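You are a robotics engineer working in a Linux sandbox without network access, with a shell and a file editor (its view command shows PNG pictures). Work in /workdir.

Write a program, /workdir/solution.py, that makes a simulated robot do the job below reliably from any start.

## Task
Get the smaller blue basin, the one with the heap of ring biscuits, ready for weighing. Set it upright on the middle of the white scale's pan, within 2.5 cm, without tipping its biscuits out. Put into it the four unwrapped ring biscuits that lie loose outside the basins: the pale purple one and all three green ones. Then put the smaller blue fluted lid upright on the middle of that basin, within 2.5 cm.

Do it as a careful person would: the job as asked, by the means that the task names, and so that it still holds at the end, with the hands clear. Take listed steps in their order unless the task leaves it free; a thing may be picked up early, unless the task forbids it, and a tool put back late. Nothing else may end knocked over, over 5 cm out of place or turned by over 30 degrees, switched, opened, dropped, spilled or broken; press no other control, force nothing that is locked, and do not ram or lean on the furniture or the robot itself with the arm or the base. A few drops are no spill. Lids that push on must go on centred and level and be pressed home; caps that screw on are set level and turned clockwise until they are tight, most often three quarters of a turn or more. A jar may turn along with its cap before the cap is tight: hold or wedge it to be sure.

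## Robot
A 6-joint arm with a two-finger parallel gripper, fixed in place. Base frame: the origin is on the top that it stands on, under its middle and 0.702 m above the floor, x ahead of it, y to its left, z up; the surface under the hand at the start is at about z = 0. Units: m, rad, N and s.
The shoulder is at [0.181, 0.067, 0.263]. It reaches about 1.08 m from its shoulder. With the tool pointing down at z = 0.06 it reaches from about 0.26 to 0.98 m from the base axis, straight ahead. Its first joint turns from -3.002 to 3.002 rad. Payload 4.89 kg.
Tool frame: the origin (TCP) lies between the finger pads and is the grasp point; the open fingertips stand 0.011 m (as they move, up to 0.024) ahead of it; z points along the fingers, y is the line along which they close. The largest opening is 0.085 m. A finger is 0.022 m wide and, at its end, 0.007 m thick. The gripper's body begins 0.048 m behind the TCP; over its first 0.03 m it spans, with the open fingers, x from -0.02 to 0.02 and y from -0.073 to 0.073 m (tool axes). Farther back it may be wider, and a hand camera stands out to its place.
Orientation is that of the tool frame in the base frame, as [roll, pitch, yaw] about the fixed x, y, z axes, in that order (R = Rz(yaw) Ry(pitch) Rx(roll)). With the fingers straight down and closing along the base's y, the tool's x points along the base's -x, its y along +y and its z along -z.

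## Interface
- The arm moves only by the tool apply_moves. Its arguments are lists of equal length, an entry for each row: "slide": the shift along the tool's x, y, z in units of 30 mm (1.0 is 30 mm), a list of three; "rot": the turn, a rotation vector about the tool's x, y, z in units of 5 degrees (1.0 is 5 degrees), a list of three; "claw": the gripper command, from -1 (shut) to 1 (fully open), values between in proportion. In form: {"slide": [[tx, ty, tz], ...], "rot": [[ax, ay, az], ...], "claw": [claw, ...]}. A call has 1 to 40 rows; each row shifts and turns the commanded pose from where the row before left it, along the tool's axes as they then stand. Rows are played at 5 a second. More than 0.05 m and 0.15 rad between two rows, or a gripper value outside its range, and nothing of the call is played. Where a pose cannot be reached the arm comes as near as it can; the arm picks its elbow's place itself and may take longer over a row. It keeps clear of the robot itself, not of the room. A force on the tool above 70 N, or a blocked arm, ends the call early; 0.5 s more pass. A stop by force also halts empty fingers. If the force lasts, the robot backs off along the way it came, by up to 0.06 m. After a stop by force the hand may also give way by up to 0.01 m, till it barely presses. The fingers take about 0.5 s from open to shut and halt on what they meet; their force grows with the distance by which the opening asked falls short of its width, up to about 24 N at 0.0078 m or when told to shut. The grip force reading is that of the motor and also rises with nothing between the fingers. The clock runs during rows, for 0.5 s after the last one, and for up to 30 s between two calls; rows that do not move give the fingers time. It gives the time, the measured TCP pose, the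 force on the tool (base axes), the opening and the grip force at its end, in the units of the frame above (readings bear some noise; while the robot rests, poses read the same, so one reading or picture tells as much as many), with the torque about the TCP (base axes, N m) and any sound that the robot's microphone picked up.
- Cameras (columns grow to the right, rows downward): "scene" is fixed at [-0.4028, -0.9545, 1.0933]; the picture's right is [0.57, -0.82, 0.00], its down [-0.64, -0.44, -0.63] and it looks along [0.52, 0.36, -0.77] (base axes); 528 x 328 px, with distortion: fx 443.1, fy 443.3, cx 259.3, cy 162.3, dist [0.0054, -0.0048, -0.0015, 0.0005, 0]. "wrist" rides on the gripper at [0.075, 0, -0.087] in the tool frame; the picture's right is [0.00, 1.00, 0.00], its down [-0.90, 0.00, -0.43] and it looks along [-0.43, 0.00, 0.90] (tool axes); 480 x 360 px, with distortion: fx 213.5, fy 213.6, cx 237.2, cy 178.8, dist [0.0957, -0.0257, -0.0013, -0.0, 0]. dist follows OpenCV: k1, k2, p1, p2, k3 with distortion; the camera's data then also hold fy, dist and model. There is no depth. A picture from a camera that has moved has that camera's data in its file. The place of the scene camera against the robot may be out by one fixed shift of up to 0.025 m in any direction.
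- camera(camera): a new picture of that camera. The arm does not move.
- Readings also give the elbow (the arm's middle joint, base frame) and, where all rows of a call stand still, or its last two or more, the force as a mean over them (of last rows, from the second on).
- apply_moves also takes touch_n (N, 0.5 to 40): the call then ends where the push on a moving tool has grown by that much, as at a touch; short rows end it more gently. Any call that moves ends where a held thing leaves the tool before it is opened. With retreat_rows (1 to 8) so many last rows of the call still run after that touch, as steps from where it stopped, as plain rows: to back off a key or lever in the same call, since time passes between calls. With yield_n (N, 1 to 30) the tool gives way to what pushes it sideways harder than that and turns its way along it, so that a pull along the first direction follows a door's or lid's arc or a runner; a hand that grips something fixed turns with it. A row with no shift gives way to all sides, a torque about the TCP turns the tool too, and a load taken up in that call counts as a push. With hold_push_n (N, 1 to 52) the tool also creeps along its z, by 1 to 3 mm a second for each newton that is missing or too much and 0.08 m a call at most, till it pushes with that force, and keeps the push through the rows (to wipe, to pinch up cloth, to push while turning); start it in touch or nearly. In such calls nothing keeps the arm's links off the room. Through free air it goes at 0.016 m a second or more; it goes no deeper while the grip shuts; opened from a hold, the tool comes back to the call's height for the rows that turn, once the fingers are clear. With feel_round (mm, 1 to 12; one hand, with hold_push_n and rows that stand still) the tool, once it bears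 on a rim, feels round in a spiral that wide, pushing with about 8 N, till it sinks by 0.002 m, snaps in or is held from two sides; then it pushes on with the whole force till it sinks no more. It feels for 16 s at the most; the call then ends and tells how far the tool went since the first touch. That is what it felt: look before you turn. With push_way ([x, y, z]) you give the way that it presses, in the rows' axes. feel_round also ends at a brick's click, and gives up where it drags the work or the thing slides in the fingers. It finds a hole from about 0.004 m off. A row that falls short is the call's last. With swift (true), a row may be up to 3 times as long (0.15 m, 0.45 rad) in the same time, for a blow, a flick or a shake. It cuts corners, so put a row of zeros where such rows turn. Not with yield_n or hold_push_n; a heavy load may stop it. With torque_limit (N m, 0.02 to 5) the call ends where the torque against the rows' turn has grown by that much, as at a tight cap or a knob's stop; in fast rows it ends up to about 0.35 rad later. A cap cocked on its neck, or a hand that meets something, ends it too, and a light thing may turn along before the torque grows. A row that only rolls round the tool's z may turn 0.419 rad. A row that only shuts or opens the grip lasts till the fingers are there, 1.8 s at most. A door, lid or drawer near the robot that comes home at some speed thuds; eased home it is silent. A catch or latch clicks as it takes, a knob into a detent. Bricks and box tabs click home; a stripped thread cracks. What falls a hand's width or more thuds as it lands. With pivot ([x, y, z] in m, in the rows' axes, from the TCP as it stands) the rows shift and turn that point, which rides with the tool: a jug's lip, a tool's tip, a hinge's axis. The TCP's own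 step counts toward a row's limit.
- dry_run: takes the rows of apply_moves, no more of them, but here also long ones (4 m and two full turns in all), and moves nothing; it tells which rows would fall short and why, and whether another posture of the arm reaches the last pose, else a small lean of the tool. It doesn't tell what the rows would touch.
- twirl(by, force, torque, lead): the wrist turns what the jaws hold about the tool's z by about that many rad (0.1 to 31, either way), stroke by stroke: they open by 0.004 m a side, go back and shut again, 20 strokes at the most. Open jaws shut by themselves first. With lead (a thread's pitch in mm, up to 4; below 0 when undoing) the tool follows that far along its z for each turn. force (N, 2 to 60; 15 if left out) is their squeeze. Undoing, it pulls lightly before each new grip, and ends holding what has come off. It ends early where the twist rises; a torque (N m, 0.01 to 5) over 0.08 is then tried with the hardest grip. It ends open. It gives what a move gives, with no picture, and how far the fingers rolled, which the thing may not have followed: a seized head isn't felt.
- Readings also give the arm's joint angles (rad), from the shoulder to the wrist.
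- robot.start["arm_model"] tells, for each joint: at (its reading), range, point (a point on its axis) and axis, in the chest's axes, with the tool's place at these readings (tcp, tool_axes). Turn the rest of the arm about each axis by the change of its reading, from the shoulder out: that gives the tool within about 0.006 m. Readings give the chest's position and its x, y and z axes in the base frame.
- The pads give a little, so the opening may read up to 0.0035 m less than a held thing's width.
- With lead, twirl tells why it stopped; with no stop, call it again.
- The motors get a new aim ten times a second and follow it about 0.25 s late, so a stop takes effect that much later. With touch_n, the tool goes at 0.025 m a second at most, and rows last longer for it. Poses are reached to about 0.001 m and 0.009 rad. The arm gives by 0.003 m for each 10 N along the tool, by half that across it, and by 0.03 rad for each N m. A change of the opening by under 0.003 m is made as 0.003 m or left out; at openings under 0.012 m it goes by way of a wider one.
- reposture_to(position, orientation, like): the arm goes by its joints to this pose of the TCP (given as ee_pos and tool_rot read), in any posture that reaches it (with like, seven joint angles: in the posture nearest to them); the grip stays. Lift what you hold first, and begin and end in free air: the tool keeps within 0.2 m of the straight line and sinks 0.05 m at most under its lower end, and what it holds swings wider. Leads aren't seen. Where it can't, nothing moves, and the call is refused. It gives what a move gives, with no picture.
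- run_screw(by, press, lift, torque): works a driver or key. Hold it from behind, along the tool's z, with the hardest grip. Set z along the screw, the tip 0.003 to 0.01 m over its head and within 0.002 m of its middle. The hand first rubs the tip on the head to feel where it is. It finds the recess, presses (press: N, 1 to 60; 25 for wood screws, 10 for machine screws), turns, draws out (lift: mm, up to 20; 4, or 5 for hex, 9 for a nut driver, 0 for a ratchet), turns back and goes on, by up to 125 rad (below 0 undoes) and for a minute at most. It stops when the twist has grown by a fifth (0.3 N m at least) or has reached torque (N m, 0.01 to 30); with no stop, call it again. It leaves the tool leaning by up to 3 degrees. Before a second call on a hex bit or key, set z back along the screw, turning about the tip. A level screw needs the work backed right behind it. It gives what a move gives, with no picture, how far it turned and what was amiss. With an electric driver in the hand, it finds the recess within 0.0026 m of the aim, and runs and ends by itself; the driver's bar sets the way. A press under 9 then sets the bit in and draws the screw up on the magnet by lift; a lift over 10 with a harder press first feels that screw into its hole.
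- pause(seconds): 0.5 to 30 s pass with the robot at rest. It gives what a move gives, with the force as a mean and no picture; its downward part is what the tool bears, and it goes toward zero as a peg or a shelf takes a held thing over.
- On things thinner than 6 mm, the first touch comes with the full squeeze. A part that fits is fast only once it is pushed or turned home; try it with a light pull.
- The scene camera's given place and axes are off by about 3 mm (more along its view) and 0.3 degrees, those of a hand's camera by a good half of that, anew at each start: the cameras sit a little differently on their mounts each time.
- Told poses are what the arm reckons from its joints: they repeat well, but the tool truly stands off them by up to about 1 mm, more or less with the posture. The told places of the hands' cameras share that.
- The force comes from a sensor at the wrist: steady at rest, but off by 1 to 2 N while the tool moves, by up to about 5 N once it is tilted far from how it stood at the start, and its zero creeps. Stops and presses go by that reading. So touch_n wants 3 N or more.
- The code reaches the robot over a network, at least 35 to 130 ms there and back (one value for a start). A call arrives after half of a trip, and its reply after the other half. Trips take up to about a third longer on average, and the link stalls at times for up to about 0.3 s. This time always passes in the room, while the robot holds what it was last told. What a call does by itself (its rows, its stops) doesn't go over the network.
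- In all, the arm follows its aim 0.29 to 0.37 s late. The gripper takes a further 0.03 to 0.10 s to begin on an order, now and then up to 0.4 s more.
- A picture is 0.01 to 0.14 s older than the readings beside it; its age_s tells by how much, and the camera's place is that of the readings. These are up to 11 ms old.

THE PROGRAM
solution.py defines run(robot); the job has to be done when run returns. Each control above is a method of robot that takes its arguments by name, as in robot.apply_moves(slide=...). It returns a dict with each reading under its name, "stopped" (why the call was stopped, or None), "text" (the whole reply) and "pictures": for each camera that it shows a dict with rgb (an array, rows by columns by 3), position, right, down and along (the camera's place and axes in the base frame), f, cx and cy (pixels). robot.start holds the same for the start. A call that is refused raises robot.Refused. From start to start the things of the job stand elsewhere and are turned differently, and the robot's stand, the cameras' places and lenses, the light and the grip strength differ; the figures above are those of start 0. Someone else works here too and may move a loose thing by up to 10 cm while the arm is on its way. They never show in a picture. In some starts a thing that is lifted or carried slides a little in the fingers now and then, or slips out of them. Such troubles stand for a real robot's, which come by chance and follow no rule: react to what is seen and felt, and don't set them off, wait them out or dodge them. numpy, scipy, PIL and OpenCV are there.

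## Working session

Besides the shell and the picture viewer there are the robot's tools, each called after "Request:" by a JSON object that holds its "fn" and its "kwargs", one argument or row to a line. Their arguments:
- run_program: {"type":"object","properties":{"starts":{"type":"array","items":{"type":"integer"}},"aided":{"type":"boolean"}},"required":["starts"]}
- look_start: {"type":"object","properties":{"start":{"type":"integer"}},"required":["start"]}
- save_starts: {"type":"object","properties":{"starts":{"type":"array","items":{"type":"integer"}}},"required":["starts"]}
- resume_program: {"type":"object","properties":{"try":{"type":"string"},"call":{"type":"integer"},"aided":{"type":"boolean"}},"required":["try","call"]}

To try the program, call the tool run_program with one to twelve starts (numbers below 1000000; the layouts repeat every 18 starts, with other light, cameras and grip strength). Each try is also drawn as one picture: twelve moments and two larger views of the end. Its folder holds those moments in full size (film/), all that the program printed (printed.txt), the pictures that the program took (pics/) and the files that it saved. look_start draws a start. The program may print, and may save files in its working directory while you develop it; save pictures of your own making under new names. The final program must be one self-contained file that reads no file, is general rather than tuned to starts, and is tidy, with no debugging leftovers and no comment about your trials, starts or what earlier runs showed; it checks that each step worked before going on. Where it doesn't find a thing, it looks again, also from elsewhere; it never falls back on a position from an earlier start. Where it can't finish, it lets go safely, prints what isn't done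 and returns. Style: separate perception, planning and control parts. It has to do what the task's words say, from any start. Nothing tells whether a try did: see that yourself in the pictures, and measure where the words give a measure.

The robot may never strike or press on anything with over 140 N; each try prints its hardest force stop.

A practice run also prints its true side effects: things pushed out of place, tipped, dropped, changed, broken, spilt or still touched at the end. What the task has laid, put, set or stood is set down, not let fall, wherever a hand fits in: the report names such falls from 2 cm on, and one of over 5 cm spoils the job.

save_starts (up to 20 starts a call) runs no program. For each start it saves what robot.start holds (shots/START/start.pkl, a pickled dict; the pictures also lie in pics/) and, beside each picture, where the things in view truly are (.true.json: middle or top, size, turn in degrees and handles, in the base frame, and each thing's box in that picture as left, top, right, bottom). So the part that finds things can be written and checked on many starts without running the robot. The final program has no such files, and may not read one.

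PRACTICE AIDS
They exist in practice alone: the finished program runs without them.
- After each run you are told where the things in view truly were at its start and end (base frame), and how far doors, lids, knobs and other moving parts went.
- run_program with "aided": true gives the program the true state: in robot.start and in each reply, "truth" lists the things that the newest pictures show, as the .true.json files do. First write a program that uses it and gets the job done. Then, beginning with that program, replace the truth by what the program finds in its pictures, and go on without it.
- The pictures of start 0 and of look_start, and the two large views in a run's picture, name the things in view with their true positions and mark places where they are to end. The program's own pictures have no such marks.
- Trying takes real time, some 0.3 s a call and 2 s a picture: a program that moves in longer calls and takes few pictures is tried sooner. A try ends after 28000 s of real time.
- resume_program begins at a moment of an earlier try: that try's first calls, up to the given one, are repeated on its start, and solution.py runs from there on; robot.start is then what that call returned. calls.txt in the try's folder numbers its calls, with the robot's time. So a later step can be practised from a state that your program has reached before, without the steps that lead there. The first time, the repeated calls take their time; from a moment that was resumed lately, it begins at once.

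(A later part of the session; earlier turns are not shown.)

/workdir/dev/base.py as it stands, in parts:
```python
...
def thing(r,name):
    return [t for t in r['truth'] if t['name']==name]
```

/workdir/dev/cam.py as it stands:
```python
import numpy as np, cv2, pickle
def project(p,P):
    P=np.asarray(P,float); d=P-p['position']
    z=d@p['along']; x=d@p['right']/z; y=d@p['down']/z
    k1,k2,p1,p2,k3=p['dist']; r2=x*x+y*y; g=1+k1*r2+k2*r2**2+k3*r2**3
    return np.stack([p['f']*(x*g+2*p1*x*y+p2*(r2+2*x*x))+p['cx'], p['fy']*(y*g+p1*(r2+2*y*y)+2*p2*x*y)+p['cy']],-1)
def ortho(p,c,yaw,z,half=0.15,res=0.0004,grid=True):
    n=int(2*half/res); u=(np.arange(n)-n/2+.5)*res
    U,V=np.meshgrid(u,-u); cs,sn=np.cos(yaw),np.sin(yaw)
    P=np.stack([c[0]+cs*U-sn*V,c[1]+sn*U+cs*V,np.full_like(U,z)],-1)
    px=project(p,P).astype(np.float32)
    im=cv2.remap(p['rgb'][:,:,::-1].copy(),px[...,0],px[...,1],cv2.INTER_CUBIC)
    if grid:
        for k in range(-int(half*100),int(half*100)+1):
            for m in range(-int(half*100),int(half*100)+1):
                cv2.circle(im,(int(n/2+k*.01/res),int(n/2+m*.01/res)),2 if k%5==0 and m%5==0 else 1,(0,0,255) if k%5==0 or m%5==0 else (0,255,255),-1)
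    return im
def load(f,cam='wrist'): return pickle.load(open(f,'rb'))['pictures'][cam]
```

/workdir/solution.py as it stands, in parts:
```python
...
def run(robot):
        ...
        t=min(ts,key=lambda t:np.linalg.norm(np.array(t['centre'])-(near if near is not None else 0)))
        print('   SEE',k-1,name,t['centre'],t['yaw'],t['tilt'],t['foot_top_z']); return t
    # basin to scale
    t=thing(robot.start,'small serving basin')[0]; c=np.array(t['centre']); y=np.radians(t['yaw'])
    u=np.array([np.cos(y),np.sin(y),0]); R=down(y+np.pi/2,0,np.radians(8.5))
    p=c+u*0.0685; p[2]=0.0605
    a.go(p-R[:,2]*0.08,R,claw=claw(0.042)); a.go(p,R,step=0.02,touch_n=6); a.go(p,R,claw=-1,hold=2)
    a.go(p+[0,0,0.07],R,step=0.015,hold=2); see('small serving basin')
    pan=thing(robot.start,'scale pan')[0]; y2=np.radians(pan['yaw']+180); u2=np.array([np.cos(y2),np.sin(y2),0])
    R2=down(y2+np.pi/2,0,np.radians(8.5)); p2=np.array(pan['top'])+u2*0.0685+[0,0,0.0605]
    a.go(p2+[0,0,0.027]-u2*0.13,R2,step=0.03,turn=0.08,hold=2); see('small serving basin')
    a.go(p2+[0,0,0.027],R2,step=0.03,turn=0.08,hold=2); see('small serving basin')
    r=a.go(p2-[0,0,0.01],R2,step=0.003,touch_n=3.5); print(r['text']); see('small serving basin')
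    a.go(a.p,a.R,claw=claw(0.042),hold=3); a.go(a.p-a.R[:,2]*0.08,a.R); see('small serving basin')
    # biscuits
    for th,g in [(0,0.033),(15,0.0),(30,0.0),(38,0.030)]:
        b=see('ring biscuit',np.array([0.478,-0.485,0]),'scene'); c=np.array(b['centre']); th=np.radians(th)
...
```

```bash
cd /workdir; grep -vE "^(time|ee_pos|tool_rot|force|wrist_t|finger|joint|elbow|chest)" runs/006_start0/printed.txt | sed -E 's/go \[[^]]*\] -> //; s/ None \[\]//; s/T \[[^]]*\]//' | cut -c1-260
```

```text
[0.3219, -0.3488, 0.1397] [-2.995, 0.0, -2.356] F [0.2, 0.2, -0.3]  gap 0.0415 0.0
[0.3309, -0.3574, 0.0604] [-2.997, 0.002, -2.358] F [-0.1, 0.3, 0.0]  gap 0.0415 0.1
[0.331, -0.3575, 0.0604] [-2.993, 0.002, -2.358] F [0.1, -0.4, -0.1]  gap 0.0211 23.5
[0.3309, -0.3577, 0.1308] [-2.993, 0.0, -2.358] F [0.1, 0.6, -1.2]  gap 0.0211 23.9
   SEE 0 small serving basin [0.38, -0.407, 0.104] 135.0 1 [0.069, 0.139]
[0.2535, -0.6597, 0.1301] [-3.002, -0.002, -1.618] F [0.3, 0.4, -1.3]  gap 0.0211 23.8
   SEE 1 small serving basin [0.323, -0.664, 0.102] 177.0 1 [0.066, 0.139]
[0.2447, -0.6601, 0.1301] [-3.004, -0.002, -1.627] F [0.1, 0.3, -1.0]  gap 0.0211 23.7
   SEE 2 small serving basin [0.314, -0.665, 0.102] 177.0 1 [0.066, 0.139]
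[0.2448, -0.6606, 0.1109] [-3.002, -0.004, -1.627] F [0.4, -0.2, 0.1]  gap 0.0211 23.7 stopped in row 10: the force on the tool changed by as much as was asked; the commanded pose now lies on the row's line, as far along as the tool got []
stopped in row 10: the force on the tool changed by as much as was asked; the commanded pose now lies on the row's line, as far along as the tool got
   SEE 3 small serving basin [0.314, -0.665, 0.083] 177.0 1 [0.046, 0.12]
[0.2451, -0.6593, 0.1106] [-3.002, -0.004, -1.627] F [0.6, -0.2, 0.2]  gap 0.0418 0.0
[0.2356, -0.6586, 0.1903] [-3.008, 0.0, -1.637] F [0.5, -0.1, -0.3]  gap 0.0425 0.1
   SEE 4 small serving basin [0.312, -0.658, 0.063] 180.0 19 [-0.015, 0.141]
   SEE 5 ring biscuit [0.478, -0.485, 0.008] 17.0 0 [0.0, 0.015]
[0.2359, -0.659, 0.1599] [-3.008, 0.002, -1.637] F [0.5, 0.0, 0.4]  gap 0.0418 0.1
[0.4783, -0.484, 0.1564] [-3.138, -0.002, 2.267] F [-0.4, -0.1, -0.3]  gap 0.0601 0.1
[0.4783, -0.4837, 0.0959] [-3.14, -0.003, 2.269] F [-0.3, 0.5, 0.2]  gap 0.0601 0.0
   SEE 6 ring biscuit [0.478, -0.485, 0.008] 17.0 0 [0.0, 0.015]
[0.478, -0.4834, 0.0264] [-3.14, -0.002, 2.269] F [-0.1, -0.2, -0.1]  gap 0.0601 0.1
[0.478, -0.4833, 0.0263] [-3.14, -0.002, 2.269] F [-0.2, -0.2, -0.1]  gap 0.0369 6.9
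[0.4783, -0.4835, 0.0764] [-3.14, -0.002, 2.269] F [-0.3, 0.1, -0.5]  gap 0.0369 7.0
   SEE 7 ring biscuit [0.479, -0.484, 0.059] 18.0 1 [0.051, 0.067]
[0.4781, -0.4832, 0.0268] [-3.14, -0.003, 2.269] F [-0.3, -0.6, -0.1]  gap 0.0369 7.1
[0.4772, -0.484, 0.027] [-3.14, -0.003, 2.269] F [0.1, -0.3, 0.2]  gap 0.0601 0.0
[0.4773, -0.4841, 0.0961] [-3.14, -0.002, 2.269] F [0.0, -0.3, -0.8]  gap 0.0601 0.1
   SEE 8 ring biscuit [0.48, -0.484, 0.008] 18.0 0 [0.0, 0.015]
[0.4775, -0.4841, 0.1601] [-3.14, -0.002, 2.269] F [0.0, 0.1, -0.1]  gap 0.0601 0.0
[0.4925, -0.4985, 0.1557] [3.14, -0.262, 2.269] F [-0.5, -0.5, -0.4]  gap 0.0601 0.0
[0.4928, -0.4991, 0.0959] [3.14, -0.262, 2.269] F [-0.5, 0.3, -0.6]  gap 0.0601 0.1
   SEE 9 ring biscuit [0.48, -0.484, 0.008] 18.0 0 [0.0, 0.015]
[0.4812, -0.4842, 0.028] [3.14, -0.26, 2.269] F [-0.2, -0.7, -0.6]  gap 0.0601 0.1
[0.4813, -0.4842, 0.0281] [3.14, -0.26, 2.269] F [-0.4, -0.5, -0.4]  gap 0.022 23.3
[0.4813, -0.4843, 0.0786] [3.14, -0.264, 2.269] F [-0.4, -0.4, -1.0]  gap 0.022 23.6
   SEE 10 ring biscuit [0.578, -0.38, 0.007] -92.0 0 [0.0, 0.014]
[0.4814, -0.4846, 0.029] [3.14, -0.264, 2.269] F [-0.6, 0.0, -0.6]  gap 0.022 24.0
[0.4813, -0.4846, 0.0287] [3.14, -0.264, 2.269] F [-0.2, 0.1, -0.4]  gap 0.0601 0.0
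[0.4924, -0.4982, 0.0957] [3.14, -0.262, 2.269] F [-0.6, -0.3, -1.2]  gap 0.0595 0.0
   SEE 11 ring biscuit [0.578, -0.38, 0.007] -92.0 0 [0.0, 0.014]
[0.492, -0.4985, 0.1602] [3.14, -0.262, 2.269] F [-0.3, -0.6, -0.6]  gap 0.0595 0.1
[0.6027, -0.4103, 0.1479] [3.138, -0.522, 2.271] F [-0.7, -0.6, -1.7]  gap 0.0601 0.1
[0.6026, -0.4102, 0.0876] [3.138, -0.527, 2.271] F [-0.9, -0.8, -1.8]  gap 0.0595 0.1
   SEE 12 ring biscuit [0.578, -0.38, 0.007] -92.0 0 [0.0, 0.014]
[0.5808, -0.3822, 0.0281] [3.138, -0.524, 2.271] F [-0.7, -0.6, -1.4]  gap 0.0595 0.0
[0.5809, -0.3823, 0.0282] [3.138, -0.525, 2.271] F [-0.6, -0.6, -0.6]  gap 0.0077 23.9
[0.5811, -0.3824, 0.0773] [3.138, -0.525, 2.271] F [-0.9, -0.2, -2.2]  gap 0.0077 23.7
   SEE 13 ring biscuit [0.674, -0.535, 0.008] -13.0 0 [0.0, 0.015]
[0.5813, -0.3827, 0.0282] [3.138, -0.525, 2.271] F [-0.9, -0.8, -1.6]  gap 0.0077 23.8
[0.5813, -0.3827, 0.0283] [3.138, -0.524, 2.271] F [-0.9, -0.6, -1.5]  gap 0.0601 0.0
[0.6031, -0.4092, 0.088] [3.138, -0.524, 2.271] F [-0.6, -0.2, -1.6]  gap 0.0601 0.0
   SEE 14 ring biscuit [0.337, -0.602, 0.038] 133.0 19 [0.022, 0.053]
[0.6036, -0.41, 0.1612] [3.138, -0.522, 2.271] F [-0.6, -0.2, -1.6]  gap 0.0601 0.0
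[0.3692, -0.641, 0.1726] [3.136, -0.665, 2.272] F [-0.7, -0.5, -2.1]  gap 0.0601 0.1
[0.3699, -0.6408, 0.1126] [3.138, -0.668, 2.272] F [-1.0, 0.1, -1.8]  gap 0.0601 0.1
   SEE 15 ring biscuit [0.336, -0.602, 0.037] 133.0 19 [0.022, 0.053]
[0.3496, -0.6156, 0.0723] [3.14, -0.665, 2.272] F [-1.0, 0.1, -1.6]  gap 0.0601 0.0 stopped in row 4: the force on the tool changed by as much as was asked; the commanded pose now lies on the row's line, as far along as the tool got []
[0.3437, -0.6106, 0.0661] [-3.118, -0.635, 2.255] F [-0.8, 2.6, 17.9]  gap 0.048 19.5
[0.342, -0.6085, 0.1071] [3.14, -0.668, 2.267] F [-1.0, -0.7, -2.3]  gap 0.0353 0.5
   SEE 16 ring biscuit [0.3, -0.604, 0.032] -153.0 20 [0.016, 0.048]
[0.3421, -0.6085, 0.0968] [-3.141, -0.667, 2.264] F [-1.2, -0.3, -2.1]  gap 0.0245 0.6 stopped in row 1: the held thing left the tool; the commanded pose is now the measured one []
[0.3421, -0.6086, 0.0968] [-3.141, -0.667, 2.264] F [-1.0, -0.7, -1.9]  gap 0.0605 0.2
[0.3704, -0.6412, 0.1124] [-3.14, -0.667, 2.264] F [-0.8, -0.7, -1.8]  gap 0.0605 0.1
[0.3702, -0.6413, 0.1602] [-3.14, -0.665, 2.264] F [-1.2, -0.6, -2.2]  gap 0.0605 0.1
[0.3349, -0.73, 0.1608] [-3.14, -0.002, 2.305] F [0.1, 0.2, -0.3]  gap 0.0453 0.0
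   SEE 17 small fluted lid [0.337, -0.732, 0.028] 132.0 0 [0.006, 0.049]
[0.3353, -0.7314, 0.1158] [-3.138, 0.002, 2.306] F [-0.5, 0.2, 2.6]  gap 0.0453 0.0 stopped in row 2: the force on the tool passed its limit at 70 N (the readings are from after the stop); the commanded pose is now the measured one []
[0.3351, -0.7316, 0.1164] [-3.14, 0.0, 2.306] F [-0.1, 0.3, 2.2]  gap 0.0456 0.1 stopped in row 3: the force on the tool changed by as much as was asked; the commanded pose now lies on the row's line, as far along as the tool got []
stops so far: 1, the hardest at 70 N
stopped in row 3: the force on the tool changed by as much as was asked; the commanded pose now lies on the row's line, as far along as the tool got
[0.335, -0.7315, 0.1187] [-3.14, -0.002, 2.306] F [-0.6, 0.1, 0.1]  gap 0.0453 0.0
[0.3348, -0.7312, 0.12] [-3.14, 0.002, 2.305] F [-0.5, 0.0, 2.4]  gap 0.0 14.1
   SEE 18 small fluted lid [0.348, -0.74, 0.027] 136.0 0 [0.006, 0.049]
[0.3352, -0.7302, 0.1431] [-3.14, 0.0, 2.305] F [0.0, 0.4, 0.2]  gap 0.0 16.9 stopped in row 3: the held thing left the tool; the commanded pose is now the measured one []
   SEE 19 small fluted lid [0.356, -0.749, 0.028] 136.0 0 [0.006, 0.049]
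[0.3496, -0.7266, 0.1747] [-3.14, 0.0, 2.305] F [-0.4, -0.1, -1.1]  gap 0.0 17.5
[0.3498, -0.7267, 0.2496] [-3.14, 0.0, 2.305] F [-0.5, 0.0, -0.4]  gap 0.0 17.9
   SEE 20 small fluted lid [0.356, -0.749, 0.028] 136.0 0 [0.006, 0.049]
   SEE 21 small serving basin [0.282, -0.679, 0.054] -138.0 13 [-0.007, 0.116]
[0.2594, -0.6835, 0.2496] [-3.14, 0.0, -2.477] F [0.1, -0.3, -0.2]  gap 0.0 17.3
   SEE 22 small fluted lid [0.356, -0.749, 0.028] 136.0 0 [0.006, 0.049]
[0.2593, -0.6831, 0.1991] [-3.14, 0.0, -2.477] F [-0.1, 0.3, -0.1]  gap 0.0 17.5
   SEE 23 small fluted lid [0.356, -0.749, 0.028] 136.0 0 [0.006, 0.049]
[0.2593, -0.683, 0.1991] [-3.14, 0.0, -2.477] F [-0.2, 0.2, -0.2]  gap 0.0496 0.0
[0.259, -0.6831, 0.2996] [-3.14, 0.0, -2.477] F [-0.4, 0.3, -1.0]  gap 0.0496 0.1
   SEE 24 small fluted lid [0.356, -0.749, 0.028] 136.0 0 [0.006, 0.049]
   SEE 25 small serving basin [0.282, -0.679, 0.054] -138.0 13 [-0.007, 0.116]
```

```bash
mkdir -p /workdir/src; cd /workdir/src; cat > a_head.py <<'EOF'
"""Set the small basin on the scale, put the four loose ring biscuits into it and lid it.

The file has five parts: geometry and the things' shapes, perception (what the pictures
show), planning (where the hand may go), control (moving the arm) and the job itself.
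Lengths are in metres, angles in radians and places in the robot's base frame.
"""
from dataclasses import dataclass

import cv2
import numpy as np
from scipy import ndimage
from scipy.optimize import least_squares
from scipy.spatial import cKDTree
from scipy.spatial.transform import Rotation


class Unfinished(Exception):
    """The job cannot be carried on."""


class Setback(Exception):
    """A step went wrong in a way that a new look and another attempt may mend."""


# ======================================================================================
# Geometry and the things' shapes
# ======================================================================================

UP = np.array([0.0, 0.0, 1.0])


def norm(vectors):
    return np.linalg.norm(vectors, axis=-1)


def wrapped(angle, period=2 * np.pi):
    """The angle brought into half a period on either side of zero."""
    return (angle + period / 2) % period - period / 2


def heading(angle):
    """Level unit vectors that point along the angles."""
    return np.stack([np.cos(angle), np.sin(angle), np.zeros_like(angle)], axis=-1)


def turn(vector):
    """The matrices of rotation vectors."""
    vector = np.asarray(vector, float)
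    return Rotation.from_rotvec(vector.reshape(-1, 3)).as_matrix().reshape(vector.shape + (3,))


@dataclass(frozen=True)
class Frame:
    """A place with axes (the matrix's columns): of a thing's foot, or of the tool."""
    origin: np.ndarray
    axes: np.ndarray

    @classmethod
    def level(cls, origin, yaw):
        return cls(np.array(origin, float), turn(yaw * UP))

    @property
    def yaw(self):
        return np.arctan2(self.axes[1, 0], self.axes[0, 0])

    @property
    def tilt(self):
        return np.arccos(min(1.0, abs(self.axes[2, 2])))

    def place(self, points):
        """Points of this frame, in the outer frame."""
        return np.asarray(points, float) @ self.axes.T + self.origin

    def local(self, points):
        """Points of the outer frame, in this frame."""
        return (np.asarray(points, float) - self.origin) @ self.axes

    def __matmul__(self, inner):
        return Frame(self.place(inner.origin), self.axes @ inner.axes)

    def inverse(self):
        return Frame(self.local(np.zeros(3)), self.axes.T)

    def shifted(self, by):
        return Frame(self.origin + by, self.axes)

    def backed_off(self, distance):
        """The frame moved against its own z: for the tool, away from its work."""
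        return self.shifted(-distance * self.axes[:, 2])


def hand_frame(origin, yaw, pitch=0.0, roll=0.0):
    """The tool pointing down with its x along yaw, then turned about its own y and x."""
    axes = turn(yaw * UP) @ np.diag([1.0, -1.0, -1.0]) @ turn([0, pitch, 0]) @ turn([roll, 0, 0])
    return Frame(np.array(origin, float), axes)


def box_outline(half_x, half_y, corner, spacing=0.005):
    """Points round a rectangle with rounded corners, anticlockwise."""
    arc = np.linspace(0, np.pi / 2, 12)
    parts = [heading(arc + k * np.pi / 2)[:, :2] * corner
             + np.multiply(signs, (half_x - corner, half_y - corner))
             for k, signs in enumerate([(1, 1), (-1, 1), (-1, -1), (1, -1)])]
    return evenly_spaced(np.vstack(parts), spacing)


def evenly_spaced(corners, spacing=0.005):
    """Points at even steps round a closed polygon."""
    loop = np.vstack([corners, corners[:1]])
    along = np.concatenate([[0], np.cumsum(norm(np.diff(loop, axis=0)))])
    steps = np.linspace(0, along[-1], int(along[-1] / spacing), endpoint=False)
    return np.column_stack([np.interp(steps, along, loop[:, k]) for k in range(2)])


def mirrored(quarter):
    """The closed polygon whose first quarter is given, anticlockwise."""
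    half = np.vstack([quarter, np.multiply(quarter, (-1, 1))[::-1]])
    return np.vstack([half, -half])


def at_height(points, z):
    return np.column_stack([points, np.full(len(points), z)])


@dataclass(frozen=True, eq=False)
class Shape:
    """A flat-footed thing in its own frame: origin under its middle, y along its length."""
    name: str
    outline: np.ndarray     # the edge seen from above
    edge_z: float           # the height of that edge
    shell: np.ndarray       # points all over its surface


BASIN_RIM_Z = 0.068
BASIN_LEDGE_Z = 0.062                   # the lid rests on this step inside the rim
BASIN_FLOOR_Z = 0.003
BASIN_FLOOR = (0.049, 0.073)            # half widths, as are the next two
BASIN_MOUTH = (0.057, 0.086)
BASIN_RECESS = (0.0655, 0.095)
BASIN_WALL_SLOPE = np.radians(8.5)
BASIN_PINCH = np.array([0.0685, 0.0, 0.0605])       # the TCP when a long wall is held
BASIN_PINCH_WIDTH = 0.021
BASIN_OUTLINE = evenly_spaced(mirrored([
    (0.0805, 0.0), (0.0805, 0.083), (0.078, 0.094), (0.071, 0.103), (0.060, 0.109),
    (0.045, 0.116), (0.025, 0.120), (0.005, 0.1215)]))
BASIN = Shape("basin", BASIN_OUTLINE, 0.067, np.vstack(
    [at_height(BASIN_OUTLINE, BASIN_RIM_Z), at_height(box_outline(*BASIN_RECESS, 0.014), BASIN_RIM_Z)]
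    + [at_height(box_outline(*np.add(BASIN_FLOOR, np.subtract(BASIN_MOUTH, BASIN_FLOOR) * part), 0.012),
                 BASIN_LEDGE_Z * part) for part in np.linspace(0, 1, 8)]))

LID_KNOB_Z = 0.043                      # the top of the knob
LID_DOME_Z = 0.030                      # the top of the dome round the knob
LID_KNOB_WIDTH = 0.025
LID = Shape("lid", box_outline(0.064, 0.094, 0.012), 0.002, np.vstack(
    [at_height(box_outline(0.064 * part, 0.094 * part, 0.012 * part), z)
     for part, z in [(1.0, 0.0), (0.88, 0.015), (0.7, 0.025), (0.45, LID_DOME_Z), (0.15, LID_KNOB_Z)]]))

PAN_Z = 0.043                           # the pan's height over the table
PAN_OUTLINE = evenly_spaced(np.vstack([
    heading(np.linspace(0, np.pi, 24))[:, :2] * (0.069, 0.060) + (0.0, 0.015),
    [(-0.069, -0.060), (-0.063, -0.067), (0.063, -0.067), (0.069, -0.060)]]))
PAN = Shape("scale pan", PAN_OUTLINE, 0.0, np.vstack(
    [at_height(box_outline(0.075 * part, 0.102 * part, 0.02 * part) - (0.0, 0.012), 0.0)
     for part in (1.0, 0.75, 0.5, 0.25)]))

RING_RADIUS = 0.018
RING_HEIGHT = 0.015

CAMERA_PLACE = np.array([0.075, 0.0, -0.087])       # in the tool frame
CAMERA_SLANT = np.arcsin(0.43)                      # of its view, toward the fingers
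WIDEST_OPENING = 0.085


def fingertip_reach(opening):
    """How far the fingertips stand ahead of the TCP; they swing forward as they shut."""
    return np.sqrt(0.05715 ** 2 - (opening / 2 - 0.0049) ** 2) - 0.032
EOF
cat > c_plan.py <<'EOF'


# ======================================================================================
# Planning
# ======================================================================================

class Kinematics:
    """The arm in the posture that it starts in: elbow up, wrist short of the tool.

    Tool poses are handled as rows of x, y, z, yaw and the two level parts of the lean.
    Their yaw is unwound so that a blend of two rows keeps off the last joint's stops.
    """
    STRETCH_RESERVE = 0.012
    ROLL_RESERVE = 0.2

    def __init__(self, start):
        model = start["arm_model"]
        points = np.add(model["point"], start["chest position"])
        tcp = np.add(model["tcp"], start["chest position"])
        left, last_axis = np.array(model["axis"][1]), np.array(model["axis"][6])
        self.base = np.array([points[0, 0], points[0, 1], points[1, 2]])
        self.upper_arm = norm(np.cross(points[3] - points[1], left))
        self.forearm = norm(np.cross(points[4] - points[3], left))
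        self.forearm_offset = (points[4] - self.base) @ left
        self.wrist_offset = (points[5] - self.base) @ left
        self.wrist_link = norm(np.cross(points[6] - points[5], last_axis))
        self.hand_length = (tcp - points[5]) @ last_axis
        self.roll_limit = model["range"][6][1] - self.ROLL_RESERVE

    def bearing(self, point):
        """The direction of a point from the first joint."""
        return np.arctan2(point[..., 1] - self.base[1], point[..., 0] - self.base[0])

    def swing(self, wrist):
        """The first joint's angle for a place of the wrist."""
        distance = np.maximum(norm((wrist - self.base)[..., :2]), self.wrist_offset)
        return self.bearing(wrist) - np.arcsin(self.wrist_offset / distance)

    def encode(self, frame):
        fingers = frame.axes[:, 2]
        lean = fingers[:2] / np.sinc(np.arccos(np.clip(-fingers[2], -1, 1)) / np.pi)
        upright = turn([-lean[1], lean[0], 0]) @ frame.axes
        neutral = self.swing(frame.origin - self.hand_length * fingers) + np.pi
        yaw = neutral + wrapped(np.arctan2(upright[1, 0], upright[0, 0]) - neutral)
        return np.array([*frame.origin, yaw, *lean])

    @staticmethod
    def axes(poses):
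        lean = np.stack([poses[..., 5], -poses[..., 4], np.zeros_like(poses[..., 4])], axis=-1)
        return turn(lean) @ turn(poses[..., 3:4] * UP) @ np.diag([1.0, -1.0, -1.0])

    def solve(self, poses):
        """For each pose: whether it is in reach, the last joint's angle, and balls round the links."""
        axes = self.axes(poses)
        fingers = axes[..., 2]
        wrist = poses[:, :3] - self.hand_length * fingers
        swing = self.swing(wrist)
        ahead, left = heading(swing), heading(swing + np.pi / 2)
        link = np.cross(fingers, left)
        link /= norm(link)[:, None]
        bend = wrist - self.wrist_link * link
        forearm_end = bend - (self.wrist_offset - self.forearm_offset) * left
        out, up = np.sum((bend - self.base) * ahead, axis=1), bend[:, 2] - self.base[2]
        span = np.hypot(out, up)
        cosine = (self.upper_arm ** 2 + span ** 2 - self.forearm ** 2) / (2 * self.upper_arm * span)
        rise = (np.arctan2(up, out) + np.arccos(np.clip(cosine, -1, 1)))[:, None]
        elbow = (self.base + self.forearm_offset * left
                 + self.upper_arm * (np.cos(rise) * ahead + np.sin(rise) * UP))
        plain_roll = swing + np.pi - poses[:, 3]
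        roll = np.arctan2(-np.sum(link * axes[..., 1], axis=1), -np.sum(link * axes[..., 0], axis=1))
        roll = plain_roll + wrapped(roll - plain_roll)
        in_reach = ((span < self.upper_arm + self.forearm - self.STRETCH_RESERVE) & (out > 0.1)
                    & (span > 0.17) & (np.abs(roll) < self.roll_limit))
        centres = [wrist + 0.05 * fingers, wrist, wrist - 0.02 * fingers, (wrist + bend) / 2, bend,
                   bend - 0.02 * link, (bend + forearm_end) / 2, forearm_end - 0.02 * left]
        centres += [forearm_end + part * (elbow - forearm_end) for part in np.linspace(0, 0.75, 6)]
        return in_reach, roll, np.stack(centres, axis=1)


LINK_RADIUS = 0.048


def hand_balls(opening):
    """Balls (x, y, z, radius in the tool frame) that cover the gripper and its camera."""
    pad, tip = opening / 2, fingertip_reach(opening)
    finger = [(0.007, pad + 0.004, tip - 0.004, 0.0045), (0.006, pad + 0.005, tip - 0.018, 0.006),
              (0.005, pad + 0.010, tip - 0.034, 0.010), (0.006, pad + 0.020, tip - 0.051, 0.013),
              (0.005, 0.042 + pad / 3, tip - 0.070, 0.015), (0.003, 0.055, -0.068, 0.018)]
    balls = [(sx * x, sy * y, z, radius) for x, y, z, radius in finger for sx in (1, -1) for sy in (1, -1)]
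    return np.array(balls + [(0, 0, -0.07, 0.025), (0, 0, -0.11, 0.045), (0, 0, -0.15, 0.048),
                             (0.078, 0, -0.097, 0.025), (0.05, 0, -0.125, 0.02), (-0.045, 0, -0.11, 0.03)])


def load_balls(shape, in_hand):
    """Balls (as of hand_balls) that cover a held thing."""
    points = in_hand.place(shape.shell[::3])
    return np.column_stack([points, np.full(len(points), 0.002)])


class Obstacles:
    """What stands on the table, for asking how near a ball comes to it."""

    def __init__(self, relief, extra=()):
        self.relief = relief
        self.tree = cKDTree(np.vstack([relief.surface_points(), [[0.0, 0.0, -1.0]], *extra]))

    def distance(self, points):
        near = self.tree.query(points, distance_upper_bound=0.15)[0].clip(max=0.15)
        top = self.relief.height_at(points)
        return np.where((top > 0) & (points[..., 2] < top), -near, near)


class Planner:
    """Chooses poses and paths of the hand that are in reach and clear of the room."""
    LINK_MARGIN = 0.015         # kept by the arm's links on top of the hand's margin
    RISES = np.concatenate([np.arange(0, 0.12, 0.01), np.arange(0.12, 0.42, 0.03)])

    def __init__(self, kinematics):
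        self.kinematics = kinematics

    def clearance(self, poses, balls, obstacles):
        """The room left round hand and arm at each pose; minus infinity where it is out of reach."""
        in_reach, _, links = self.kinematics.solve(poses)
        hand = poses[:, None, :3] + balls[:, :3] @ self.kinematics.axes(poses).transpose(0, 2, 1)
        room = np.minimum((obstacles.distance(hand) - balls[:, 3]).min(axis=1),
                          obstacles.distance(links).min(axis=1) - LINK_RADIUS - self.LINK_MARGIN)
        return np.where(in_reach, room, -np.inf)

    def rank(self, options, balls, obstacles, margin, least=0.0):
        """Sort options, each a cost and the frames that it passes, and drop the impossible ones."""
        poses = np.array([self.kinematics.encode(frame) for _, frames in options for frame in frames])
        room = self.clearance(poses, balls, obstacles).reshape(len(options), -1).min(axis=1)
        roll = np.abs(self.kinematics.solve(poses)[1]).reshape(len(options), -1).max(axis=1)
        costs = [cost for cost, _ in options] + 5 * np.clip(1 - room / margin, 0, None) + 0.05 * roll ** 2
        return [options[k][1] for k in np.argsort(costs) if room[k] > least]

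    def route(self, start, goal, balls, obstacles, margin, carrying=False):
        """A path of poses that rises just enough to clear what lies between two frames.

        A load is kept over bare table where a modest detour allows it.
        """
        first, last = self.kinematics.encode(start), self.kinematics.encode(goal)
        chord = last - first
        count = int(max(norm(chord[:3]) / 0.02, norm(chord[3:]) / 0.1, 1)) + 1
        parts = np.linspace(0, 1, count + 1)[:, None]
        sideways = np.array([-chord[1], chord[0], 0, 0, 0, 0])
        best = None
        for bow in (0, 0.12, -0.12, 0.24, -0.24, 0.36, -0.36):
            line = first + parts * chord + bow * 4 * parts * (1 - parts) * sideways
            rise = self._rise(line, balls, obstacles, margin)
            if rise is None:
                continue
            cost = norm(np.diff(line[:, :2], axis=0)).sum() + 2 * rise.mean()
            if carrying:
                cost += 2 * obstacles.relief.crowding(line[:, :2]).mean()
            if best is None or cost < best[0]:
                best = cost, np.vstack([first, line + rise[:, None] * np.eye(6)[2], last])
            if not carrying and not rise.any():
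                break
        return None if best is None else best[1]

    def _rise(self, line, balls, obstacles, margin):
        """How far each pose of a line must be raised, evened out to gentle slopes."""
        ends = self.clearance(line[[0, -1]], balls, obstacles).clip(0, margin) - 1e-6
        from_start = np.concatenate([[0], np.cumsum(norm(np.diff(line[:, :3], axis=0)))])
        wanted = np.minimum(margin, np.minimum(ends[0] + from_start, ends[1] + from_start[-1] - from_start))
        need = np.full(len(line), np.nan)
        need[[0, -1]] = 0
        for rise in self.RISES:
            left = np.flatnonzero(np.isnan(need))
            if not len(left):
                break
            room = self.clearance(line[left] + rise * np.eye(6)[2], balls, obstacles)
            need[left[room >= wanted[left]]] = rise
        if np.isnan(need).any():
            return None
        need = ndimage.maximum_filter1d(need, 3)
        rise = (need - 0.8 * np.abs(from_start[:, None] - from_start)).max(axis=1)
        in_reach = self.kinematics.solve(line + rise[:, None] * np.eye(6)[2])[0]
        return rise if in_reach[1:-1].all() else None

    def view_options(self, target, distance, baseline, yaws=None):
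        """Pairs of tool frames, side by side, from which the hand camera sees the target well."""
        above_axis = np.radians(8)
        inward = self.kinematics.bearing(target) + np.pi
        options = []
        for yaw in inward + np.radians([0, 30, -30, 60, -60, 90, -90]) if yaws is None else yaws:
            for slant in np.radians([0, 10, 20, 30, 40, 50]):
                frame = hand_frame(np.zeros(3), yaw, CAMERA_SLANT - above_axis - slant)
                camera = target + distance * (np.sin(slant) * heading(yaw) + np.cos(slant) * UP)
                frame = frame.shifted(camera - frame.place(CAMERA_PLACE))
                step = frame.axes[:, 1] * baseline / 2
                options.append((3 * slant ** 2, [frame.shifted(-step), frame.shifted(step)]))
        return options

    @staticmethod
    def ring_options(centre, approach):
        """Ways to take a ring by its outside: the hover frame and the gripping frame of each.

        The hand leans only about the line along which it shuts, so the pads stay upright,
        and the lower corner of the fingertips ends just over the table.
        """
        options = []
        for pitch in np.radians([0, 8, -8, 16, -16, 24, -24, 32, -32, 38, -38]):
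            sine, cosine = abs(np.sin(pitch)), np.cos(pitch)
            across = min(0.012 * sine, 0.006)
            behind_tip = (RING_HEIGHT / 2 - 0.002 - (0.011 - across) * sine) / cosine
            contact = [np.sign(pitch) * -across, 0, fingertip_reach(2 * RING_RADIUS) - behind_tip]
            for yaw in np.radians(np.arange(0, 360, 15)):
                frame = hand_frame(np.zeros(3), yaw, pitch)
                grip = frame.shifted(centre - frame.place(contact))
                options.append((4 * pitch ** 2, [grip.backed_off(approach), grip.backed_off(approach / 2),
                                                 grip.shifted(0.04 * UP), grip]))
        return options

    @staticmethod
    def basin_grips():
        """The four ways to pinch a long wall, in the basin's frame, the inner pad flat on the wall."""
        grips = [hand_frame(BASIN_PINCH, way * np.pi / 2, roll=way * BASIN_WALL_SLOPE) for way in (1, -1)]
        return grips + [Frame.level(np.zeros(3), np.pi) @ grip for grip in grips]

    @staticmethod
    def lid_grips():
        """The ways to take the knob, in the lid's frame, each with its cost."""
        place = (LID_DOME_Z + 0.002 + fingertip_reach(LID_KNOB_WIDTH)) * UP
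        return [(0.5 * (k % 2), hand_frame(place, k * np.pi / 2)) for k in range(4)]

    @staticmethod
    def basin_berths(pan, lid):
        """Frames for the basin on the pan's middle, each with a cost for overhanging the lid."""
        berths = []
        for yaw in np.radians(np.arange(0, 360, 10)):
            berth = Frame.level(pan.origin, pan.yaw + yaw)
            gap = cKDTree(berth.place(BASIN.shell)[:, :2]).query(lid.place(LID.shell)[:, :2])[0].min()
            inside = np.abs(berth.local(lid.place(LID.shell))[:, :2]) - BASIN.outline.max(axis=0)
            overhang = max(-inside.max(axis=1).min(), -gap)
            berths.append((wrapped(yaw, np.pi) ** 2 + 100 * max(overhang + 0.005, 0), berth))
        return berths

    @staticmethod
    def drop_options(basin, heap, ring_in_hand, approach):
        """Ways to set a held ring down in the basin; the lower it comes to lie, the better."""
        under_ring = np.vstack([heading(np.arange(8) * np.pi / 4) * 0.012, np.zeros(3)])
        pad = RING_RADIUS + 0.005
        tips = [(x, y, fingertip_reach(2 * RING_RADIUS)) for x in (-0.008, 0.008) for y in (-pad, pad)]
        options = []
        for yaw in basin.yaw + np.array([0, np.pi]):
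            for along in np.linspace(-0.045, 0.045, 11):
                lean = np.clip(6 * (abs(along) - 0.02), 0, None) * np.sign(along) * np.cos(yaw - basin.yaw)
                hand = hand_frame(np.zeros(3), yaw, roll=lean)
                ring = hand @ ring_in_hand
                sag = RING_RADIUS * np.sin(ring.tilt) + RING_HEIGHT / 2 * np.cos(ring.tilt)
                lowest = np.vstack([ring.origin + under_ring - sag * UP, hand.place(tips)])
                for across in np.linspace(-0.027, 0.027, 7):
                    shift = (basin.place([across, along, 0]) - ring.origin) * (1, 1, 0)
                    floor = np.maximum(heap.height_at(lowest + shift), basin.origin[2] + BASIN_FLOOR_Z)
                    rest = hand.shifted(shift + UP * (np.max(floor - lowest[:, 2]) + 0.002))
                    height = rest.origin[2] + ring.origin[2] - basin.origin[2]
                    over = rest.shifted(UP * (basin.origin[2] + approach - rest.origin[2]))
                    options.append((150 * height + 2 * lean ** 2, [over, rest]))
        return options
EOF
cat > d_control.py <<'EOF'


# ======================================================================================
# Control
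# ======================================================================================

class Slipped(Setback):
    """The held thing has left the fingers."""


class Arm:
    """Turns paths of poses into rows of apply_moves, always from the measured pose."""
    SLIDE_UNIT = 0.03
    TURN_UNIT = np.radians(5)
    MOST_ROWS = 40
    STILL = ([0.0, 0.0, 0.0], [0.0, 0.0, 0.0])

    def __init__(self, robot, kinematics):
        self.robot = robot
        self.kinematics = kinematics
        self.reading = robot.start
        self.opening = WIDEST_OPENING

    @property
    def frame(self):
        axes = Rotation.from_euler("xyz", self.reading["tool_rot"]).as_matrix()
        return Frame(np.array(self.reading["ee_pos"], float), axes)

    @property
    def gap(self):
        return self.reading["finger_gap"]

    @property
    def squeeze(self):
        return self.reading["finger_force"]

    def picture(self, camera="wrist"):
        return Picture(self.robot.camera(camera=camera)["pictures"][camera],
                       self.gap if camera == "wrist" else None)

    def line(self, *frames):
        """The path from where the tool is through the frames."""
        return np.array([self.kinematics.encode(frame) for frame in (self.frame, *frames)])

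    def can_follow(self, path):
        """Ask the robot, which also knows its own body, whether the path is in reach."""
        rows = self._rows(path, 0.06, 0.3, ease=False)
        if len(rows) > self.MOST_ROWS:
            rows = self._rows(path, 0.06 * len(rows) / 30, 0.3 * len(rows) / 30, ease=False)
        try:
            return "every row is in reach" in self.robot.dry_run(**self._arguments(rows))["text"]
        except self.robot.Refused:
            return False

    def follow(self, path, step=0.045, turn_step=0.135):
        """Go along a path through free air, and make sure that the tool has arrived."""
        stop = self._play(self._rows(path, step, turn_step, ease=True) + [self.STILL])
        if stop or norm(self.frame.origin - path[-1, :3]) > 0.012:
            raise Setback(f"the arm did not arrive ({stop or 'it fell short'})")

    def go(self, *frames, step=0.03):
        self.follow(self.line(*frames), step)

    def feel_toward(self, frame, force=4.0, step=0.005):
        """Go slowly toward a frame, up to the first touch; return the distance that was left."""
        self._play(self._rows(self.line(frame), step, 0.05, ease=False), touch_n=force)
        return norm(self.frame.origin - frame.origin)

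    def set_fingers(self, opening):
        self.opening = opening
        self._play([self.STILL] * 2, watch_load=False)

    def _rows(self, path, step, turn_step, ease):
        """Cut a path into rows of even length, with a gentler first and last one if wanted."""
        legs = np.diff(path, axis=0)
        effort = np.maximum(norm(legs[:, :3]) / step,
                            (np.abs(legs[:, 3]) + norm(legs[:, 4:])) / turn_step)
        along = np.concatenate([[0], np.cumsum(effort + 1e-9)])
        shares = np.ones(max(1, int(np.ceil(along[-1]))))
        if ease:
            shares = np.concatenate([[0.5], shares, [0.3]])
        marks = np.concatenate([[0], np.cumsum(shares)]) * along[-1] / shares.sum()
        poses = np.column_stack([np.interp(marks, along, column) for column in path.T])
        axes = self.kinematics.axes(poses)
        slides = np.einsum("nij,ni->nj", axes[:-1], np.diff(poses[:, :3], axis=0))
        turns = Rotation.from_matrix(axes[:-1].transpose(0, 2, 1) @ axes[1:]).as_rotvec()
        return list(zip((slides / self.SLIDE_UNIT).tolist(), (turns / self.TURN_UNIT).tolist()))

    def _arguments(self, rows):
        claw = float(np.clip(2 * self.opening / WIDEST_OPENING - 1, -1, 1))
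        return {"slide": [slide for slide, _ in rows], "rot": [rot for _, rot in rows],
                "claw": [claw] * len(rows)}

    def _play(self, rows, watch_load=True, **options):
        """Play rows till they end or the robot stops them; return why it did, or None."""
        for first in range(0, len(rows), self.MOST_ROWS):
            batch = self._arguments(rows[first:first + self.MOST_ROWS])
            self.reading = self.robot.apply_moves(**batch, **options)
            stop = self.reading["stopped"]
            if stop and watch_load and "left the tool" in stop:
                raise Slipped("what was held slipped out of the fingers")
            if stop:
                return stop
        return None
EOF
cd /workdir; cat > dev/kintest.py <<'EOF'
import pickle,glob
src=open('src/a_head.py').read()+open('src/c_plan.py').read()
exec(src)
K=Kinematics(pickle.load(open('shots/0/start.pkl','rb'))); print(vars(K))
for f in sorted(glob.glob('runs/003_start0/v*.pkl'))+sorted(glob.glob('runs/005_start7/v*.pkl'))[:3]:
    d=pickle.load(open(f,'rb')); F=Frame(np.array(d['ee_pos']),Rotation.from_euler('xyz',d['tool_rot']).as_matrix())
    q=K.encode(F); ok,roll,l=K.solve(q[None]); 
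    print(np.abs(K.axes(q)-F.axes).max().round(6),ok,roll.round(3),d['q'][6],K.swing(F.origin-K.hand_length*F.axes[:,2]).round(3),d['q'][0],d['q'][3])
for g in Planner.basin_grips(): print(g.origin,g.axes[:,2].round(2))
for c,fr in Planner.ring_options(np.array([0,0,0.0075]),0.07)[::24]:
    g=fr[-1]; t=fingertip_reach(0.036); print(np.round(g.place([[0.011,0,t],[-0.011,0,t]])[:,2],4),g.local([0,0,0.0075]).round(4))
EOF
python3 dev/kintest.py
```

```text
{'base': array([0.06  , 0.    , 0.2628]), 'upper_arm': np.float64(0.4250629770864427), 'forearm': np.float64(0.392050704831238), 'forearm_offset': np.float64(0.006959800000000034), 'wrist_offset': np.float64(0.13395135000000002), 'wrist_link': np.float64(0.10000944938337775), 'hand_length': np.float64(0.24199419000000005), 'roll_limit': 2.85433}
0.0 [ True] [0.274] -0.274 -1.087 -1.087 1.541
0.0 [ True] [0.276] -0.276 -1.087 -1.087 1.642
0.0 [ True] [0.533] -0.532 -1.36 -1.36 2.574
0.0 [False] [-3.995] -2.288 -1.454 -1.454 1.939
0.0 [False] [-4.574] -1.709 -0.908 -0.908 2.103
0.0 [False] [-4.228] -2.056 -1.229 -1.229 1.377
0.0 [False] [0.472] -0.471 -1.298 -1.297 0.337
0.0 [ True] [0.68] -0.681 -1.529 -1.529 1.737
0.0 [ True] [0.34] -0.34 -1.628 -1.627 1.171
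0.0 [ True] [0.362] -0.363 -1.665 -1.665 1.517
0.0 [ True] [0.303] -0.304 -1.563 -1.562 1.833
0.0 [ True] [0.189] -0.188 -1.445 -1.445 1.824
0.0 [ True] [0.401] -0.401 -0.607 -0.607 2.033
[0.0685 0.     0.0605] [-0.15  0.   -0.99]
[0.0685 0.     0.0605] [-0.15 -0.   -0.99]
[-6.85000000e-02  8.38883057e-18  6.05000000e-02] [ 0.15 -0.   -0.99]
[-6.85000000e-02  8.38883057e-18  6.05000000e-02] [ 0.15  0.   -0.99]
[0.002 0.002] [0.     0.     0.0181]
[0.0051 0.002 ] [-0.0017  0.      0.0194]
[0.002  0.0051] [0.0017 0.     0.0194]
[0.0081 0.002 ] [-0.0033  0.      0.0201]
[0.002  0.0081] [0.0033 0.     0.0201]
[0.0109 0.002 ] [-0.0049  0.      0.0203]
[0.002  0.0109] [0.0049 0.     0.0203]
[0.0137 0.002 ] [-0.006   0.      0.0203]
[0.002  0.0137] [0.006  0.     0.0203]
[0.0155 0.002 ] [-0.006   0.      0.0206]
[0.002  0.0155] [0.006  0.     0.0206]
```

```bash
cd /workdir; sed -i 's/roll = np.arctan2(-np.sum(link \* axes\[..., 1\], axis=1), -np.sum/roll = np.arctan2(np.sum(link * axes[..., 1], axis=1), -np.sum/; s/STRETCH_RESERVE = 0.012/STRETCH_RESERVE = 0.009/' src/c_plan.py; python3 dev/kintest.py | sed -n 2,8p; python3 -c "
import sys; sys.path.insert(0,'dev')
from cam import *
ims=[load(f'runs/006_start0/v{k}.pkl')['rgb'][:,:,::-1] for k in (0,1,6,7,9,12)]
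cv2.imwrite('view/a.png',np.vstack([np.hstack(ims[i:i+3]) for i in (0,3)]))
"
```

```text
0.0 [ True] [-0.274] -0.274 -1.087 -1.087 1.541
0.0 [ True] [-0.276] -0.276 -1.087 -1.087 1.642
0.0 [ True] [-0.533] -0.532 -1.36 -1.36 2.574
0.0 [ True] [-2.288] -2.288 -1.454 -1.454 1.939
0.0 [ True] [-1.709] -1.709 -0.908 -0.908 2.103
0.0 [ True] [-2.056] -2.056 -1.229 -1.229 1.377
0.0 [ True] [-0.472] -0.471 -1.298 -1.297 0.337
```

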